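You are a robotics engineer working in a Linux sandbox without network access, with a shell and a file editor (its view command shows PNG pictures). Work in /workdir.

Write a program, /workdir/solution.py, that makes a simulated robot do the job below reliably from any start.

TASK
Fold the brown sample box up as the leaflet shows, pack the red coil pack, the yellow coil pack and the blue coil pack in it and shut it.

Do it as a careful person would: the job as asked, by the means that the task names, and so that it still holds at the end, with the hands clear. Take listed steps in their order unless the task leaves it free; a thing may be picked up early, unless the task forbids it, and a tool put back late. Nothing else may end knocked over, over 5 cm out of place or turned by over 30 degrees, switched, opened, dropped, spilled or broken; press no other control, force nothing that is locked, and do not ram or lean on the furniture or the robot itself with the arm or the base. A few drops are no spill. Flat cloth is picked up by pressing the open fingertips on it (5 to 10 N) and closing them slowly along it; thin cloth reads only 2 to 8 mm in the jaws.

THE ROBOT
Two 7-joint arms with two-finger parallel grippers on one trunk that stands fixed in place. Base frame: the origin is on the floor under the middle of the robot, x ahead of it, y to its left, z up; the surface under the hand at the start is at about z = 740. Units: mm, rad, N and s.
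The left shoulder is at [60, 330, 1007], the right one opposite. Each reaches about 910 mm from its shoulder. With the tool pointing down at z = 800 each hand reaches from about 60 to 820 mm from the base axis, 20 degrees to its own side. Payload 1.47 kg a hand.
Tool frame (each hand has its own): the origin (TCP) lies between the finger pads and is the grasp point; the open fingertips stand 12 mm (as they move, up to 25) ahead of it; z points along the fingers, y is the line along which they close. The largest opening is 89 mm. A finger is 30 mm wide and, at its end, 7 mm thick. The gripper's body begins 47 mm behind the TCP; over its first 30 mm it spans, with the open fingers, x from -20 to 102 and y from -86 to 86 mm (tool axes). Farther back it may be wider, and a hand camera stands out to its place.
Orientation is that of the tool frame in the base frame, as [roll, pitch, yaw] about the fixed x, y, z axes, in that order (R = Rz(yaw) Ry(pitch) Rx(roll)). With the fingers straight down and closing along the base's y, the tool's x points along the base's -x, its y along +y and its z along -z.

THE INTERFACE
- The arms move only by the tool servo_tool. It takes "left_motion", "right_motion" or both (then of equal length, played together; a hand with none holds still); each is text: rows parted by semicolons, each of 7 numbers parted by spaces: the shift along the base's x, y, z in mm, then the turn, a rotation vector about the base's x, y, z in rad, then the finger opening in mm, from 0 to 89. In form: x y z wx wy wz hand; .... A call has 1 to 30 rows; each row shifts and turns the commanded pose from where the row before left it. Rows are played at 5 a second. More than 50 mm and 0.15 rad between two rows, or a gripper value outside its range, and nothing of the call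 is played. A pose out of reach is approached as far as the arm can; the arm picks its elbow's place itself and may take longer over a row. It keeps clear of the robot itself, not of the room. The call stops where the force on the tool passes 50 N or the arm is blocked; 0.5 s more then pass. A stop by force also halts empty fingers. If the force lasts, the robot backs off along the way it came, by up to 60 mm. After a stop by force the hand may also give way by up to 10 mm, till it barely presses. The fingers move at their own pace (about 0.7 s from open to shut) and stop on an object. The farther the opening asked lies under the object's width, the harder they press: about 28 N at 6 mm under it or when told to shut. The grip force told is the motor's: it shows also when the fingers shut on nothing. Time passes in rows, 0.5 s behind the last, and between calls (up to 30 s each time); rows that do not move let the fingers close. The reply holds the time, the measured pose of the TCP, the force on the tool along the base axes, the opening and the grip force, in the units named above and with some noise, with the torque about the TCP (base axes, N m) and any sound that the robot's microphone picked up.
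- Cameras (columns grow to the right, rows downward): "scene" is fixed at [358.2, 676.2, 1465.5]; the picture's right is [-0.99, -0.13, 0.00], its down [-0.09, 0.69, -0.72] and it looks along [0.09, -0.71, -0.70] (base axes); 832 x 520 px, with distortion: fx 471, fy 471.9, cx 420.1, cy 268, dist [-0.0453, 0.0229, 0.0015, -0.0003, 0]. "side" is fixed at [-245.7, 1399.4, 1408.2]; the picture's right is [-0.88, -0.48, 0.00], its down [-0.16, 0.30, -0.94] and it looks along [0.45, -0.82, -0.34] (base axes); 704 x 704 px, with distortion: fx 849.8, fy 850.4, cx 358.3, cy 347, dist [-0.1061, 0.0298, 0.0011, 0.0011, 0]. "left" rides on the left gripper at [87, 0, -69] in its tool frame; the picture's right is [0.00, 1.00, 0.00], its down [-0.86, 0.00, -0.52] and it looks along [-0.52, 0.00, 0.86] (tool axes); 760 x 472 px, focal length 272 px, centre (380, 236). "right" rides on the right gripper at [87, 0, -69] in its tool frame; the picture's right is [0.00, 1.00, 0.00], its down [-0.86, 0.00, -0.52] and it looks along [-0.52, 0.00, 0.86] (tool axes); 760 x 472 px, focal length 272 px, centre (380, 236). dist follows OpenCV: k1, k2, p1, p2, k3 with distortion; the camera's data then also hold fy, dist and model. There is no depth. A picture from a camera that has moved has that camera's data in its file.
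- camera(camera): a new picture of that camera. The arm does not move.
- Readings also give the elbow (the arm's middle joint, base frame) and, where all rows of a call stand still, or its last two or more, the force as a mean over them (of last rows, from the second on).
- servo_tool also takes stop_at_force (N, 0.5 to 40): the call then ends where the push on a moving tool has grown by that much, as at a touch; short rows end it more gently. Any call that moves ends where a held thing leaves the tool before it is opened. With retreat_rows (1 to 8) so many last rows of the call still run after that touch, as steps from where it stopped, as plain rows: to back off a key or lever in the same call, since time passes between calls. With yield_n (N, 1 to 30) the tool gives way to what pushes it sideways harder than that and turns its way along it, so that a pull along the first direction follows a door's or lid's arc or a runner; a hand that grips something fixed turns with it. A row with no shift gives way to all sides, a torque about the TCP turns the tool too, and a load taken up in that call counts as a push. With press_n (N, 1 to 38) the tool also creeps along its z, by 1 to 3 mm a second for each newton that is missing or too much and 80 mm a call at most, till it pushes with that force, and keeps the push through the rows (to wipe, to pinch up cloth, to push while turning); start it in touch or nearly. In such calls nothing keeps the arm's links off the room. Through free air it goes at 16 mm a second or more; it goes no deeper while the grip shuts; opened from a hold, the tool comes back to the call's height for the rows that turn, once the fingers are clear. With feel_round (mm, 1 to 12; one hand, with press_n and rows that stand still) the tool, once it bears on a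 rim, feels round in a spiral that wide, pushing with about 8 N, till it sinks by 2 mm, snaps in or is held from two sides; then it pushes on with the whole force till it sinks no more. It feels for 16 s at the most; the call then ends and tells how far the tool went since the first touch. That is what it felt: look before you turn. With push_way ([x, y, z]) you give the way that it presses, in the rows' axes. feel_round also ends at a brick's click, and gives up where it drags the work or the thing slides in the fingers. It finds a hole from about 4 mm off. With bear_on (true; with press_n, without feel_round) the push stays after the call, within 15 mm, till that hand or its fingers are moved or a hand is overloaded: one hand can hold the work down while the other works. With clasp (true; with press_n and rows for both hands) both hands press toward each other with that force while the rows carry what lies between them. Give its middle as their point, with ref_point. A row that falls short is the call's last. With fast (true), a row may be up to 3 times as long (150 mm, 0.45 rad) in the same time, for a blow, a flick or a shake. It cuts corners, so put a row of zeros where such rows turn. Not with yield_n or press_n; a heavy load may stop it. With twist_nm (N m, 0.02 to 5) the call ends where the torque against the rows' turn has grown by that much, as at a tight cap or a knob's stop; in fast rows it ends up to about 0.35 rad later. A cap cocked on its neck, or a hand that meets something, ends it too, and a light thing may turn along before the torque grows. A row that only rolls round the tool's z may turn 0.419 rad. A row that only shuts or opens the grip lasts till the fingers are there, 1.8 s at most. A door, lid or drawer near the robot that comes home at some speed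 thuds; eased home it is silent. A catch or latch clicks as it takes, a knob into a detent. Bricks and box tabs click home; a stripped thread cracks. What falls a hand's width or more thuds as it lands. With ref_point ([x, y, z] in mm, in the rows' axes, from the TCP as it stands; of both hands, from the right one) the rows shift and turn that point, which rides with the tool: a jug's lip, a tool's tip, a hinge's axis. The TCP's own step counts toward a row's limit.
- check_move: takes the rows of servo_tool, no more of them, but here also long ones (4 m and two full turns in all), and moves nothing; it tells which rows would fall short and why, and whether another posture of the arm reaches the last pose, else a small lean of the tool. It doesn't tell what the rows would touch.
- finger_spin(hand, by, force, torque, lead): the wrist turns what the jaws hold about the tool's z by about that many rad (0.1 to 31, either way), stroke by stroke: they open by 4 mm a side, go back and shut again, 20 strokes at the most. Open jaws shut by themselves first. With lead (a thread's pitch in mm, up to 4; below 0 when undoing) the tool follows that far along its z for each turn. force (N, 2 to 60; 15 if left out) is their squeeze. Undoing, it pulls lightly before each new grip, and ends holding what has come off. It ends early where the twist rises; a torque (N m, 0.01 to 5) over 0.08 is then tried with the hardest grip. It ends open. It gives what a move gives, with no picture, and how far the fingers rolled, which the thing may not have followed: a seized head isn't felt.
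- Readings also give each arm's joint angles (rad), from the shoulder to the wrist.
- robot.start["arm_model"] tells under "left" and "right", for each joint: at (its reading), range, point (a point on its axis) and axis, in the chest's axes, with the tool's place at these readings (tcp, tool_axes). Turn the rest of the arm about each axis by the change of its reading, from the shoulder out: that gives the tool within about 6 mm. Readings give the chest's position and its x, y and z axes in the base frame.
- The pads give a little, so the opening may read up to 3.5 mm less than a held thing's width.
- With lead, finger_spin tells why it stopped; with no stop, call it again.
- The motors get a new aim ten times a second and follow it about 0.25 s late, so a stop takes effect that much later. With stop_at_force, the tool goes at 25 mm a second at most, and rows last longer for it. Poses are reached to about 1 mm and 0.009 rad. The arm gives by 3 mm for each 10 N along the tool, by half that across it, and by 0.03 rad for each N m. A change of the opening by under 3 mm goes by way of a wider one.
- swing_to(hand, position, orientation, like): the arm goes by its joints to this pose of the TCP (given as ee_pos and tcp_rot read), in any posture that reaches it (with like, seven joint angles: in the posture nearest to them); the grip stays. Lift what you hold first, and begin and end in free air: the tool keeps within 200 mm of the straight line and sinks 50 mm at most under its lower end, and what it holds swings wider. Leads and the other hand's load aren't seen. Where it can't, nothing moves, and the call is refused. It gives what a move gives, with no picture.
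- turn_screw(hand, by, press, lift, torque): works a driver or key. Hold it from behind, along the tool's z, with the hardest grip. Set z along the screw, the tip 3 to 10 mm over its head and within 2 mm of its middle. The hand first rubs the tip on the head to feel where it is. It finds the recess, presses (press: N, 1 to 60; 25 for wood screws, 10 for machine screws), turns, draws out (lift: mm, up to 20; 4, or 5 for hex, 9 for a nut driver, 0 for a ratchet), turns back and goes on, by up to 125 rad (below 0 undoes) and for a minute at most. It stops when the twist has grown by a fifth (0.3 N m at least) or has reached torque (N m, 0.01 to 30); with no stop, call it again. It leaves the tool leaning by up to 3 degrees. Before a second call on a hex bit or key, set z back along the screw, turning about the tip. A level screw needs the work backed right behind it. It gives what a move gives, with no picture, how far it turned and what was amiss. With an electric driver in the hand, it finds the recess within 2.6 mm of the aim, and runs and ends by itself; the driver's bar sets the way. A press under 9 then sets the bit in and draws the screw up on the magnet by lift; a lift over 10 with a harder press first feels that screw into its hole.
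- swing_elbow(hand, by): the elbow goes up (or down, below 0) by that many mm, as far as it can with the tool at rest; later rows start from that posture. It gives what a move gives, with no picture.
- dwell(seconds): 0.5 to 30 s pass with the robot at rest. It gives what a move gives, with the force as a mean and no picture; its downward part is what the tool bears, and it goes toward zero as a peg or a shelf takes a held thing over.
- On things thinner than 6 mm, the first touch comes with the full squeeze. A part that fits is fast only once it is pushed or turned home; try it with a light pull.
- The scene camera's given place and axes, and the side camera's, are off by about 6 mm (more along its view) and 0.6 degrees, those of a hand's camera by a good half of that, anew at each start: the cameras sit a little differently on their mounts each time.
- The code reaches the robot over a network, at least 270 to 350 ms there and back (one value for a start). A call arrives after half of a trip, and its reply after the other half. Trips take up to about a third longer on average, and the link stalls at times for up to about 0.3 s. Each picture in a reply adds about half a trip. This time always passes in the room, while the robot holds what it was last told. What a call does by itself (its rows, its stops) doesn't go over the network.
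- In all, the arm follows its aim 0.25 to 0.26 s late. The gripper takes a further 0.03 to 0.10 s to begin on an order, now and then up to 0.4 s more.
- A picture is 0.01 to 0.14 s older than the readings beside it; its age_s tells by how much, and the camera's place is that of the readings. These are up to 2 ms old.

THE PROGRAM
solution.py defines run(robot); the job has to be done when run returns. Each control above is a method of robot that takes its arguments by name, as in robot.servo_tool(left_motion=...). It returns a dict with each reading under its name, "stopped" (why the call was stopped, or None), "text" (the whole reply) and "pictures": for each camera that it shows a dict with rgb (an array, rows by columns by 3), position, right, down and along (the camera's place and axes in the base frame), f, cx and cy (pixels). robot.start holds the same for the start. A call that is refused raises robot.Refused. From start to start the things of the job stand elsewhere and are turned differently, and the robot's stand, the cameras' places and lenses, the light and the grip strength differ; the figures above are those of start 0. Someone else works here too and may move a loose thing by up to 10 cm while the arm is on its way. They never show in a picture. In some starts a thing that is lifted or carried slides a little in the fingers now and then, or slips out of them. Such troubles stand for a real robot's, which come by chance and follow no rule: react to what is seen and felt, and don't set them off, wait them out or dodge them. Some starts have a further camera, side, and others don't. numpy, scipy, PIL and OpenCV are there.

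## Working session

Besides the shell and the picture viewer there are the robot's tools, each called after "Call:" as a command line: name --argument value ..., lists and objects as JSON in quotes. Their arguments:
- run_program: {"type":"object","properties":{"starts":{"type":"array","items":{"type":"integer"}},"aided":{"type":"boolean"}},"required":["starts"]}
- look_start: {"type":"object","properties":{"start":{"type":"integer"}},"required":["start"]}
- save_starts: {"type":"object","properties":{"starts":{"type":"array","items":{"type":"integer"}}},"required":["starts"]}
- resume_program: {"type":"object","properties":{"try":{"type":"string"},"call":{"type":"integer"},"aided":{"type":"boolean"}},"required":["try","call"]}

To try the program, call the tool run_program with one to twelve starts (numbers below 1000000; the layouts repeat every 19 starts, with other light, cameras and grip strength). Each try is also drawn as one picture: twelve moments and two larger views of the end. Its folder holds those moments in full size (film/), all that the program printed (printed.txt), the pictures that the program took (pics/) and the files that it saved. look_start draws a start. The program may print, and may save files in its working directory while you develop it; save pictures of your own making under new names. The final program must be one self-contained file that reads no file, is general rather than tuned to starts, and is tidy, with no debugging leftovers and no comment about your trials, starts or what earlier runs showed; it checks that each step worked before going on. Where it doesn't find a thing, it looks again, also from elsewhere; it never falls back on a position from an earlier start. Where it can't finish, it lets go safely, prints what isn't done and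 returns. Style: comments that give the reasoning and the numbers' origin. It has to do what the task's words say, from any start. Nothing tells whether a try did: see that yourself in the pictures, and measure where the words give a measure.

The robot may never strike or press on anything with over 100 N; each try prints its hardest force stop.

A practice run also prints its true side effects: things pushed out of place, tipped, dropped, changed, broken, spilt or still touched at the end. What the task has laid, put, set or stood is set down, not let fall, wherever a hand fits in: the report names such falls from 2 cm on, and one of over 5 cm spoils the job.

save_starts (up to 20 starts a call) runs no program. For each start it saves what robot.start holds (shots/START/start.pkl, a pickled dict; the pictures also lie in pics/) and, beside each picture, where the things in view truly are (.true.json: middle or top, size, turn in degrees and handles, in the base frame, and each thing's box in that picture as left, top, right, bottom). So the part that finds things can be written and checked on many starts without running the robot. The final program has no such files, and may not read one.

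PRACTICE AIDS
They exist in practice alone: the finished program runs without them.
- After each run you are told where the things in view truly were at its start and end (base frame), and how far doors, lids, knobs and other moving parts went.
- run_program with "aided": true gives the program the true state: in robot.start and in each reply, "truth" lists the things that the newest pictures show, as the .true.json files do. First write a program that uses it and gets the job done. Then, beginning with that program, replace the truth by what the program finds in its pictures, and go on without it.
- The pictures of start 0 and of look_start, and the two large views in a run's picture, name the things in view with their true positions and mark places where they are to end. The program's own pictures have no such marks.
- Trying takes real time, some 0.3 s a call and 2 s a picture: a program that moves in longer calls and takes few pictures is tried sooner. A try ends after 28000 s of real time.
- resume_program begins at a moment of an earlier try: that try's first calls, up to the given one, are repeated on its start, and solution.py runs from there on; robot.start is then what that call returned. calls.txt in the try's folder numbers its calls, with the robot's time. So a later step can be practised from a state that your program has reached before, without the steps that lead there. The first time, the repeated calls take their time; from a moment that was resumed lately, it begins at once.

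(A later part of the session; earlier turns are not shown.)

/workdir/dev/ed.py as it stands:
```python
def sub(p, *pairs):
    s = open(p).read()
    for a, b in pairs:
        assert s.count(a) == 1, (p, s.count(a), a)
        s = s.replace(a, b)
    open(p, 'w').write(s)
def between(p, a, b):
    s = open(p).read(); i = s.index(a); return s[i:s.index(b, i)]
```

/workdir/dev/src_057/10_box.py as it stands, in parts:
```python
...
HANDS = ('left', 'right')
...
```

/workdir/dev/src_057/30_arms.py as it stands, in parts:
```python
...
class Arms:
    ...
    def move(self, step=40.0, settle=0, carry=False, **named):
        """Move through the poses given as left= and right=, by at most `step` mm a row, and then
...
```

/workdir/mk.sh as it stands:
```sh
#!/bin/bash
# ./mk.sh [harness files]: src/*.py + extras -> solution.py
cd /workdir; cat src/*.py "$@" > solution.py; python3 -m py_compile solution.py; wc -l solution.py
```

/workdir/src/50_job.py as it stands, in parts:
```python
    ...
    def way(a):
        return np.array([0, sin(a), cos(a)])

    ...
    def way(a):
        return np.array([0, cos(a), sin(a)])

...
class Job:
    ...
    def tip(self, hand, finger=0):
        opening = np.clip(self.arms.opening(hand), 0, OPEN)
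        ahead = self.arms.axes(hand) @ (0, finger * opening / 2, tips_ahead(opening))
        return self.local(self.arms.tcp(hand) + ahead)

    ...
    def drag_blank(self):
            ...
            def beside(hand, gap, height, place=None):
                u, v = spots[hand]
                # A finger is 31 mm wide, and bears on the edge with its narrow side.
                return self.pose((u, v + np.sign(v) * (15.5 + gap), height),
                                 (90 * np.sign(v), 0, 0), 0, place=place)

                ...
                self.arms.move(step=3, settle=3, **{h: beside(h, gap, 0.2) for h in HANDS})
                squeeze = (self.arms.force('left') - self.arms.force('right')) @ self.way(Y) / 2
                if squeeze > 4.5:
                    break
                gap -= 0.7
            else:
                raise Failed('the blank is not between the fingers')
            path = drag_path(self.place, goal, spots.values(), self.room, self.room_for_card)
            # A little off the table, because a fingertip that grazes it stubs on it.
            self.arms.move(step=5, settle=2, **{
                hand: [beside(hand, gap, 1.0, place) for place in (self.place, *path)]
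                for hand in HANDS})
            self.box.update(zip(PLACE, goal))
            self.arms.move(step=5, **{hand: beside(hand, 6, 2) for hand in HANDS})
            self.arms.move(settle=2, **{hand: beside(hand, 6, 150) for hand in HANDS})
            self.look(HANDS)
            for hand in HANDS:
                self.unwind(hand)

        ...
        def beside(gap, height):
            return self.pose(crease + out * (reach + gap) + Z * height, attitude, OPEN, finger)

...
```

```bash
cd /workdir; cat src/30_arms.py src/40_plan.py
```

```text
# ---------------------------------------------------------------------------------------------
# Moving. A pose is (x, y, z of the TCP, yaw, lean toward x, lean toward y, opening): the yaw is
# the side that the hand's camera is on, and the lean is the wrist's away from the vertical.

OPEN = 89.0
SHOULDER = {'left': np.array([60.0, 330.0]), 'right': np.array([60.0, -330.0])}


def tips_ahead(opening):
    """The fingers swing on 55 mm links: their tips are 12 mm ahead of the TCP open, 25 mm shut."""
    return np.sqrt(55.0 ** 2 - (opening / 2 - 9.0) ** 2) - 30.0


def bearing(hand, point):
    """The direction from a shoulder to a point; the wrist turns 178 degrees either way from it."""
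    x, y = point[:2] - SHOULDER[hand]
    return np.degrees(np.arctan2(y, x))


class Arms:
    """Moves both hands through poses, and keeps their newest readings and the clicks heard."""

    def __init__(self, robot):
        self.robot, self.reading, self.clicks, self.aim = robot, robot.start, 0, {}
        self.offset = dict.fromkeys(HANDS, np.zeros(3))     # of each arm's readings from the truth
        for hand in HANDS:
            wrist = -SIGN[hand] * np.degrees(self.reading[hand + '_joint angles'][6])
            yaw = bearing(hand, self.tcp(hand)) + wrist
            self.aim[hand] = np.array([0, 0, 0, yaw, 0, 0, OPEN])
            self.sync(hand)

    def tcp(self, hand):
        return self.reading[hand + '_ee_pos'] + self.offset[hand]

    def axes(self, hand):
        return Rotation.from_euler('xyz', self.reading[hand + '_tcp_rot']).as_matrix()

    def force(self, hand):
        return np.array(self.reading[hand + '_contact_force'], float)

    def opening(self, hand):
        return float(self.reading[hand + '_opening'])

    def sync(self, hand):
        """Take the measured pose as the one that the next rows start from."""
        axes, old = self.axes(hand), self.aim[hand]
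        lean = -axes[:2, 2] * np.degrees(1 / np.sinc(np.arccos(np.clip(-axes[2, 2], -1, 1)) / np.pi))
        x = turn((lean[1], -lean[0], 0), 1) @ axes[:, 0]
        yaw = old[3] + (np.degrees(np.arctan2(x[1], x[0])) - old[3] + 180) % 360 - 180
        self.aim[hand] = np.r_[self.tcp(hand), yaw, lean, old[6]]

    def note(self, reply):
        self.reading = reply
        heard = [line for line in reply['text'].splitlines() if line.startswith('heard')]
        self.clicks += ''.join(heard).count('click')

    def wait(self, seconds):
        self.note(self.robot.dwell(seconds=seconds))

    def move(self, step=40.0, settle=0, carry=False, **named):
        """Move through the poses given as left= and right=, by at most `step` mm a row, and then
        stand for `settle` rows. Other arguments go to servo_tool. Tells whether it was stopped."""
        ways = {hand: np.atleast_2d(named.pop(hand)) for hand in HANDS if hand in named}
        track = {hand: [self.aim[hand]] for hand in ways}
        for i in range(max(map(len, ways.values()))):
            goals = {hand: way[min(i, len(way) - 1)] for hand, way in ways.items()}
            changes = [goals[hand] - track[hand][-1] for hand in ways]
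            count = int(max(max(np.linalg.norm(d[:3]) / step, (abs(d[3]) + np.hypot(*d[4:6])) / 7.5)
                            for d in changes) + 0.999) or 1
            for hand, change in zip(ways, changes):
                track[hand] += [goals[hand] - np.r_[change[:6], 0] * (1 - j / count)
                                for j in range(1, count + 1)]
        track = {hand: poses + poses[-1:] * settle for hand, poses in track.items()}
        done, total = 0, len(next(iter(track.values()))) - 1
        while done < total:
            chunk = {hand: poses[done:done + 31] for hand, poses in track.items()}
            self.note(self.robot.servo_tool(
                **{hand + '_motion': self.rows(poses) for hand, poses in chunk.items()}, **named))
            text, stopped = self.reading['text'], self.reading['stopped']
            for hand in ways:
                self.aim[hand] = chunk[hand][-1]
                if stopped or 'press_n' in named or 'out of reach' in text:
                    self.sync(hand)
            if stopped and 'held thing left' in text and not carry and not named:
                # Card that springs away from between the fingers is no loss: go on.
                row = done + int(text.split('stopped in row ')[1].split()[0])
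                return self.move(step=45, **{h: track[h][min(row, total):] for h in ways})
            if stopped and 'passed its limit' in text:
                raise Failed('the hand ran against something')
            if stopped:
                return True
            if 'out of reach' in text and self.off({h: chunk[h][-1] for h in ways}) > 12:
                raise Failed('the hand cannot reach its place')
            done += 30
        return False

    @staticmethod
    def rows(poses):
        rows = []
        for a, b in zip(poses, poses[1:]):
            twist = Rotation.from_matrix(tool_axes(b[3:6]) @ tool_axes(a[3:6]).T).as_rotvec()
            rows.append(' '.join('%.5f' % value for value in np.r_[b[:3] - a[:3], twist, b[6]]))
        return ';'.join(rows)

    def place(self, step=40.0, **ways):
        """Move through free air, then take out what is left of the servo's error."""
        self.move(step=step, settle=2, **ways)
        goals = {hand: np.atleast_2d(way)[-1] for hand, way in ways.items()}
        for _ in range(2):
            for hand in goals:
                self.sync(hand)
            if self.off(goals) < 0.5:
                return
            self.move(step=10, settle=2, **goals)
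        if self.off(goals) > 4:
            raise Failed('the hand cannot reach its place')

    def off(self, goals):
        return max(np.linalg.norm(self.tcp(hand) - goal[:3]) for hand, goal in goals.items())

    def straighten(self, hand):
        """In free air, bring the elbow back into the upright plane through shoulder and hand.
        It drifts out of that plane, and then winds the first joint up as it passes the shoulder."""
        joints = np.degrees(self.reading[hand + '_joint angles'])
        if abs(joints[2]) > 20:
            toward, (elbow, wrist) = bearing(hand, self.tcp(hand)), joints[[3, 5]]
            like = (SIGN[hand] * toward, 180 - elbow - wrist, 0, elbow, 0, wrist,
                    SIGN[hand] * (toward - self.aim[hand][3]))
            self.note(self.robot.swing_to(hand=hand, position=list(self.reading[hand + '_ee_pos']),
                                          orientation=list(self.reading[hand + '_tcp_rot']),
                                          like=np.radians(like).tolist()))
            self.sync(hand)

    def shifted(self, hand, by=(0, 0, 0), opening=None):
        aim = self.aim[hand]
        return np.r_[aim[:3] + by, aim[3:6], aim[6] if opening is None else opening]

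    def grip(self, hand, opening):
        self.move(settle=3, **{hand: self.shifted(hand, opening=opening)})


# ---------------------------------------------------------------------------------------------
# Planning where the blank is folded and how it gets there.

# What the blank and the fingers round its edges cover. The side toward the leaflet has room for
# the knuckles too, which stand 60 mm farther out than a pad.
WORK_OUTLINE = [(-90, -222), (110, -222), (195, -150), (195, 150), (175, 310), (110, 378),
                (-90, 378), (-150, 310), (-150, -150)]
WORK_AREA = np.array([(u, v, 0) for u in range(-150, 196, 15) for v in range(-222, 379, 15)
                      if cv2.pointPolygonTest(np.int32(WORK_OUTLINE), (u, v), False) >= 0])
# Straight stretches of the blank's two ends, where a finger can bear on it: (u, v).
CLASP_SPOTS = {'left': [(0, FLAP_END), (-45, FLAP_END), (45, FLAP_END)],
               'right': [(u, INNER_END) for u in (0, -20, 20, -72, 72)]
                        + [(-105, FRONT_EAR_END), (105, FRONT_EAR_END)]}


def placed(points, place):
    """Points of the box's frame in the base frame, with the box at (x, y, yaw)."""
    return np.asarray(points, float) @ turn(Z, place[2]).T + (place[0], place[1], TABLE)


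def patch(u, v, half_width, start, end):
    """A grid of points beyond the blank's end at (u, v)."""
    return [(u + a, v + np.sign(v) * b, 0) for a in np.linspace(-half_width, half_width, 5)
            for b in np.linspace(start, end, 6)]


def reach_to_spare(place):
    """The right hand's farthest job is the right side; pointing down it reaches 700 mm."""
    return 695 - np.linalg.norm(placed((94, -35, 0), place)[:2] - SHOULDER['right'])


def is_workable(place, room):
    return (read_map(room, placed(WORK_AREA, place)).min() >= 0 and reach_to_spare(place) >= -5
            and 375 <= place[0] <= 490 and place[1] >= 0 and abs(place[2]) <= 9)


def work_place(room):
    """The place with room all round that is nearest to where both hands work at ease."""
    def cost(place):
        tight = max(0, 15 - read_map(room, placed(WORK_AREA, place)).min())
        return (20 * tight + 20 * max(0, -reach_to_spare(place)) + 5 * abs(place[2])
                + np.hypot(place[0] - 400, place[1] - 130))

    return np.array(min(((x, y, yaw) for x in range(330, 481, 6) for y in range(40, 281, 8)
                         for yaw in (0, -3, 3, -6, 6)), key=cost), float)


def drag_goal(place, room):
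    """Where the blank is to go from here; None if it can stay."""
    if is_workable(place, room):
        return None
    goal = work_place(room)
    return goal if np.abs((goal - place) * (1, 1, 3)).max() > 12 else None


def clasp_spot(hand, start, goal, room):
    """The spot with the most room for the finger, at the start and at the goal, and then for the
    hand above it."""
    def merit(spot):
        def gap(place, half_width, length):
            return read_map(room, placed(patch(*spot, half_width, 6, length), place)).min()

        return (10 * min(gap(start, 8, 38), 15) + 5 * min(gap(goal, 8, 38), 5)
                + np.clip(gap(start, 40, 100), -20, 20) - 0.05 * abs(spot[0]))

    return max(CLASP_SPOTS[hand], key=merit)


def drag_path(start, goal, spots, room, room_for_card):
    """Places from start to goal, bowed out as far as it takes to keep off other things."""
    share = np.linspace(0, 1, 13)[1:, None]
    card = np.concatenate([np.linspace(c, np.roll(c, 1, 0), 4).reshape(-1, 3) for c in CORNERS])
    fingers = sum((patch(*spot, 8, 0, 32) for spot in spots), [])

    def path(bow):
        return start + share * (goal - start) + np.sin(np.pi * share) * (*bow, 0)

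    def cost(bow):
        gaps = [read_map(space, placed(points, place)).min() for place in path(bow)
                for space, points in ((room_for_card, card), (room, fingers))]
        return (np.maximum(0, 20 - np.array(gaps)) ** 2).sum() + np.hypot(*bow)

    return path(min(((x, y) for x in range(-60, 61, 20) for y in range(-60, 61, 20)), key=cost))
```

```bash
cd /workdir; for d in runs/04[5-9]* runs/05*; do n=$(sed -e 's/J\[[^]]*\]//g' $d/log.txt | grep "drag_blank" | awk '{print $3}' | sort -u | sed -n 4p); [ -n "$n" ] && sed -e 's/J\[[^]]*\]//g' $d/log.txt | grep "$n" | sed "s|^|$(basename $d) |" | cut -c1-190; done | head -70
```

```text
049_start402   39 t84 drag_blank:1036 l(152.0,302.2,1.6) F(1.3,4.2,-1.1) o0  r(-95.6,-216.6,0.2) F(-2.6,-5.2,0.1) o0  |  
049_start402   40 t88 drag_blank:1036 l(194.3,258.4,0.8) F(2.2,3.9,-0.2) o0  r(-136.7,-212.0,0.1) F(-1.7,-3.6,2.5) o0  |  
049_start405   35 t74 drag_blank:1036 l(-99.5,369.8,0.2) F(-0.5,4.4,0.3) o0  r(21.0,-191.8,0.8) F(1.0,-4.8,0.3) o0  |  
049_start523   40 t88 drag_blank:1036 l(145.4,420.5,2.2) F(2.8,5.4,0.4) o0  r(-71.9,-111.8,0.8) F(-2.2,-4.8,-0.3) o0  |  
049_start523   41 t93 drag_blank:1036 l(188.0,412.3,2.1) F(3.3,5.1,0.5) o0  r(-132.0,-66.0,0.1) F(-3.9,-5.5,1.3) o0  |  
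049_start530   38 t82 drag_blank:1036 l(3.4,343.6,2.4) F(2.3,6.5,-0.6) o0  r(-84.7,-222.3,0.1) F(0.3,-4.3,1.3) o0  |  
049_start530   39 t84 drag_blank:1036 l(2.2,336.9,1.5) F(0.3,4.6,0.0) o0  r(-111.1,-224.4,0.4) F(-0.0,-4.7,0.7) o0  |  
049_start532   35 t73 drag_blank:1036 l(-23.9,490.2,2.4) F(-0.3,2.4,-0.3) o0  r(-12.8,-84.3,0.7) F(-0.3,-3.6,-0.2) o0  |  
049_start532   36 t76 drag_blank:1036 l(-29.7,521.3,1.9) F(-0.5,3.8,-0.2) o0  r(-11.3,-53.0,1.0) F(-0.3,-2.9,0.8) o0  |  
049_start537   50 t110 drag_blank:1036 l(165.4,329.0,2.6) F(1.4,2.9,0.1) o0  r(-56.8,-200.9,0.2) F(-2.0,-3.8,0.0) o0  |  
049_start537   51 t115 drag_blank:1036 l(196.3,272.4,2.8) F(2.0,3.2,0.3) o0  r(-138.7,-194.3,0.1) F(-1.3,-4.3,1.3) o0  |  
049_start549   37 t78 drag_blank:1036 l(3.0,342.7,1.3) F(0.9,5.0,0.2) o0  r(-86.0,-224.9,0.1) F(-1.8,-4.4,0.1) o0  |  
049_start549   38 t80 drag_blank:1036 l(3.2,335.1,0.9) F(1.7,6.4,0.7) o0  r(-111.4,-227.8,0.0) F(-0.9,-6.5,0.5) o0  |  
051_start615   36 t64 drag_blank:1041 l(-119.8,413.5,1.6) F(-1.3,6.3,0.7) o0  r(-26.1,-151.9,0.2) F(1.0,-7.8,3.0) o0  |  
051_start615   37 t66 drag_blank:1041 l(-148.7,422.9,2.0) F(-1.7,7.3,-0.3) o0  r(-32.7,-138.7,0.2) F(1.0,-9.3,3.3) o0  |  
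051_start619   37 t69 drag_blank:1041 l(106.1,319.7,0.6) F(2.4,6.5,0.3) o0  r(-130.7,-206.1,0.4) F(-3.3,-5.9,1.1) o0  |  
051_start619   38 t74 drag_blank:1041 l(137.1,268.5,2.0) F(5.0,6.5,0.5) o0  r(-210.4,-191.6,0.2) F(-3.3,-5.6,0.5) o0  |  
054_start615   35 t61 drag_blank:1041 l(-119.1,413.3,2.4) F(-0.9,6.7,0.0) o0  r(-26.7,-152.4,0.2) F(1.2,-6.6,-0.5) o0  |  
054_start615   36 t64 drag_blank:1041 l(-149.0,423.7,2.1) F(-1.7,6.2,0.7) o0  r(-33.8,-137.8,0.2) F(2.0,-5.7,-0.2) o0  |  
054_start619   37 t69 drag_blank:1041 l(106.7,319.8,0.5) F(2.7,6.5,-0.2) o0  r(-130.7,-205.3,0.2) F(-1.9,-6.4,-0.5) o0  |  
054_start619   38 t74 drag_blank:1041 l(138.2,267.9,2.3) F(3.1,5.2,-0.4) o0  r(-210.3,-191.4,0.2) F(-3.7,-5.4,0.8) o0  |  
055_start615   36 t63 drag_blank:1041 l(-119.6,413.4,1.7) F(-2.3,6.5,-0.1) o0  r(-26.7,-151.9,0.2) F(2.4,-5.5,0.0) o0  |  
055_start615   37 t66 drag_blank:1041 l(-147.4,423.2,2.3) F(-2.0,7.7,0.3) o0  r(-33.1,-138.2,0.3) F(2.2,-7.5,0.0) o0  |  
055_start619   35 t66 drag_blank:1041 l(106.7,318.4,1.4) F(2.1,4.5,-0.7) o0  r(-129.8,-207.3,0.0) F(-0.6,-4.7,2.0) o0  |  
055_start619   36 t71 drag_blank:1041 l(137.9,267.0,1.6) F(4.6,4.2,-0.9) o0  r(-211.3,-191.8,0.1) F(-1.3,-5.5,3.4) o0  |  
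056_start307   38 t69 drag_blank:1041 l(149.9,305.5,1.7) F(2.1,3.6,0.2) o0  r(-91.2,-216.4,0.4) F(-0.2,-3.1,1.7) o0  |  
056_start307   39 t73 drag_blank:1041 l(195.9,258.1,1.0) F(2.7,3.2,-1.0) o0  r(-134.6,-212.0,0.4) F(-1.0,-3.8,2.8) o0  |  
056_start549   37 t68 drag_blank:1041 l(2.6,342.4,1.6) F(0.2,4.9,0.0) o0  r(-86.1,-225.0,0.2) F(-0.9,-5.3,0.6) o0  |  
056_start549   38 t71 drag_blank:1041 l(2.6,335.6,1.8) F(1.1,7.4,-0.3) o0  r(-112.7,-227.1,0.3) F(-1.4,-6.1,0.2) o0  |  
056_start615   36 t64 drag_blank:1041 l(-120.4,413.2,0.1) F(-0.5,5.6,1.3) o0  r(-26.3,-152.1,-0.1) F(1.8,-5.8,0.5) o0  |  
056_start615   37 t66 drag_blank:1041 l(-148.7,422.9,0.7) F(-1.1,5.4,0.7) o0  r(-32.1,-138.2,0.1) F(1.9,-7.8,2.2) o0  |  
056_start619   35 t66 drag_blank:1041 l(106.5,318.8,0.3) F(0.9,2.9,0.4) o0  r(-130.5,-207.0,0.2) F(-1.5,-3.3,1.9) o0  |  
056_start619   36 t71 drag_blank:1041 l(137.3,266.7,0.4) F(2.7,4.3,0.1) o0  r(-212.5,-191.8,0.2) F(-3.5,-4.0,0.8) o0  |  
057_start301   37 t70 drag_blank:1041 l(-107.2,322.1,0.8) F(-2.0,4.4,-1.0) o0  r(152.1,-194.6,0.3) F(1.3,-3.0,1.6) o0  |  
057_start301   38 t75 drag_blank:1041 l(-147.6,256.7,1.5) F(-2.7,3.7,-0.3) o0  r(203.0,-202.5,0.2) F(0.4,-3.6,0.7) o0  |  
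057_start304   39 t69 drag_blank:1041 l(-29.8,481.9,2.0) F(0.7,3.9,-0.5) o0  r(-11.2,-90.7,0.2) F(-0.6,-6.7,3.9) o0  |  
057_start304   40 t72 drag_blank:1041 l(-36.1,510.8,1.3) F(0.2,4.2,0.3) o0  r(-8.6,-61.2,0.2) F(-1.0,-6.8,6.7) o0  |  
057_start307   38 t70 drag_blank:1041 l(144.4,304.5,0.9) F(1.8,5.3,-0.7) o0  r(-85.2,-223.0,0.3) F(-1.5,-4.5,1.8) o0  |  
057_start307   39 t74 drag_blank:1041 l(196.3,249.4,1.5) F(2.5,4.3,0.3) o0  r(-133.3,-221.9,0.2) F(-2.0,-4.9,1.2) o0  |  
057_start619   34 t65 drag_blank:1041 l(106.7,319.3,0.7) F(1.6,5.3,-0.7) o0  r(-131.0,-206.0,0.1) F(-1.1,-3.9,2.2) o0  |  
057_start619   35 t70 drag_blank:1041 l(138.4,265.8,0.5) F(2.3,2.8,-0.3) o0  r(-212.5,-191.7,0.0) F(-3.4,-2.7,0.9) o0  |  
058_start13   37 t74 drag_blank:1041 l(-101.6,306.7,1.2) F(-0.2,4.2,-0.7) o0  r(17.3,-254.3,0.5) F(0.5,-4.1,0.0) o0  |  
058_start13   38 t76 drag_blank:1041 l(-105.9,301.9,1.4) F(-0.9,4.5,-0.2) o0  r(23.1,-256.7,0.4) F(2.1,-5.8,-0.2) o0  |  
058_start303   36 t68 drag_blank:1041 l(-26.0,375.1,0.2) F(-1.9,0.7,1.5) o0  r(-8.2,-199.7,0.3) F(-0.6,-0.8,-0.7) o0  |  ! stopped in row 10 (right hand): the force on the tool passed its li
058_start303   56 t110 drag_blank:1041 l(-91.1,389.6,1.4) F(-1.3,6.1,0.0) o0  r(35.5,-171.4,0.7) F(1.6,-4.5,0.2) o0  |  
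058_start304   38 t67 drag_blank:1041 l(-30.6,482.3,2.3) F(0.1,2.9,0.0) o0  r(-10.1,-90.0,0.2) F(-1.6,-8.6,8.1) o0  |  
058_start304   39 t70 drag_blank:1041 l(-35.0,512.0,1.3) F(0.6,5.0,-0.1) o0  r(-8.8,-60.1,0.0) F(0.5,-6.8,4.1) o0  |  
058_start619   36 t68 drag_blank:1041 l(105.9,320.0,0.6) F(2.8,5.5,0.2) o0  r(-129.1,-206.4,0.3) F(-2.2,-5.3,2.4) o0  |  
058_start619   37 t73 drag_blank:1041 l(137.7,268.1,1.4) F(4.6,6.7,-0.1) o0  r(-210.6,-191.4,0.4) F(-2.4,-5.6,2.4) o0  |  
sed: can't read runs/050_start610/log.txt: No such file or directory
sed: can't read runs/050_start611/log.txt: No such file or directory
sed: can't read runs/050_start612/log.txt: No such file or directory
sed: can't read runs/050_start613/log.txt: No such file or directory
sed: can't read runs/050_start614/log.txt: No such file or directory
sed: can't read runs/050_start615/log.txt: No such file or directory
sed: can't read runs/050_start616/log.txt: No such file or directory
sed: can't read runs/050_start617/log.txt: No such file or directory
sed: can't read runs/050_start618/log.txt: No such file or directory
sed: can't read runs/050_start619/log.txt: No such file or directory
sed: can't read runs/050_start620/log.txt: No such file or directory
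sed: can't read runs/052_start615/log.txt: No such file or directory
sed: can't read runs/053_start615/log.txt: No such file or directory
```

```bash
cd /workdir; python3 - <<'E'
exec(open('dev/ed.py').read())
sub('src/50_job.py',("""            # A little off the table, because a fingertip that grazes it stubs on it.
            self.arms.move(step=5, settle=2, **{
                hand: [beside(hand, gap, 1.0, place) for place in (self.place, *path)]
                for hand in HANDS})
""","""            # A little off the table, because a fingertip that grazes it stubs on it. The squeeze
            # makes an arm sag within its joints' play, so the heights are corrected on the way.
            lift = dict.fromkeys(HANDS, 1.0)
            for places in ([self.place], [self.place], *np.split(path, 6)):
                self.arms.move(step=5, settle=1, **{
                    hand: [beside(hand, gap, lift[hand], place) for place in places] for hand in HANDS})
                for hand in HANDS:
                    lift[hand] += 0.6 * (1.2 - self.tip(hand)[2])
"""))
E
cat dev/e15.py; ./mk.sh dev/harness.py dev/e15.py
```

```text
# ---- experiment: stop after the drag
def _stop(j): _w('STOP'); raise SystemExit
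Job.fold_sides = _stop
_r2 = run
def run(robot):
    try: _r2(robot)
    except SystemExit: pass
1732 solution.py
```

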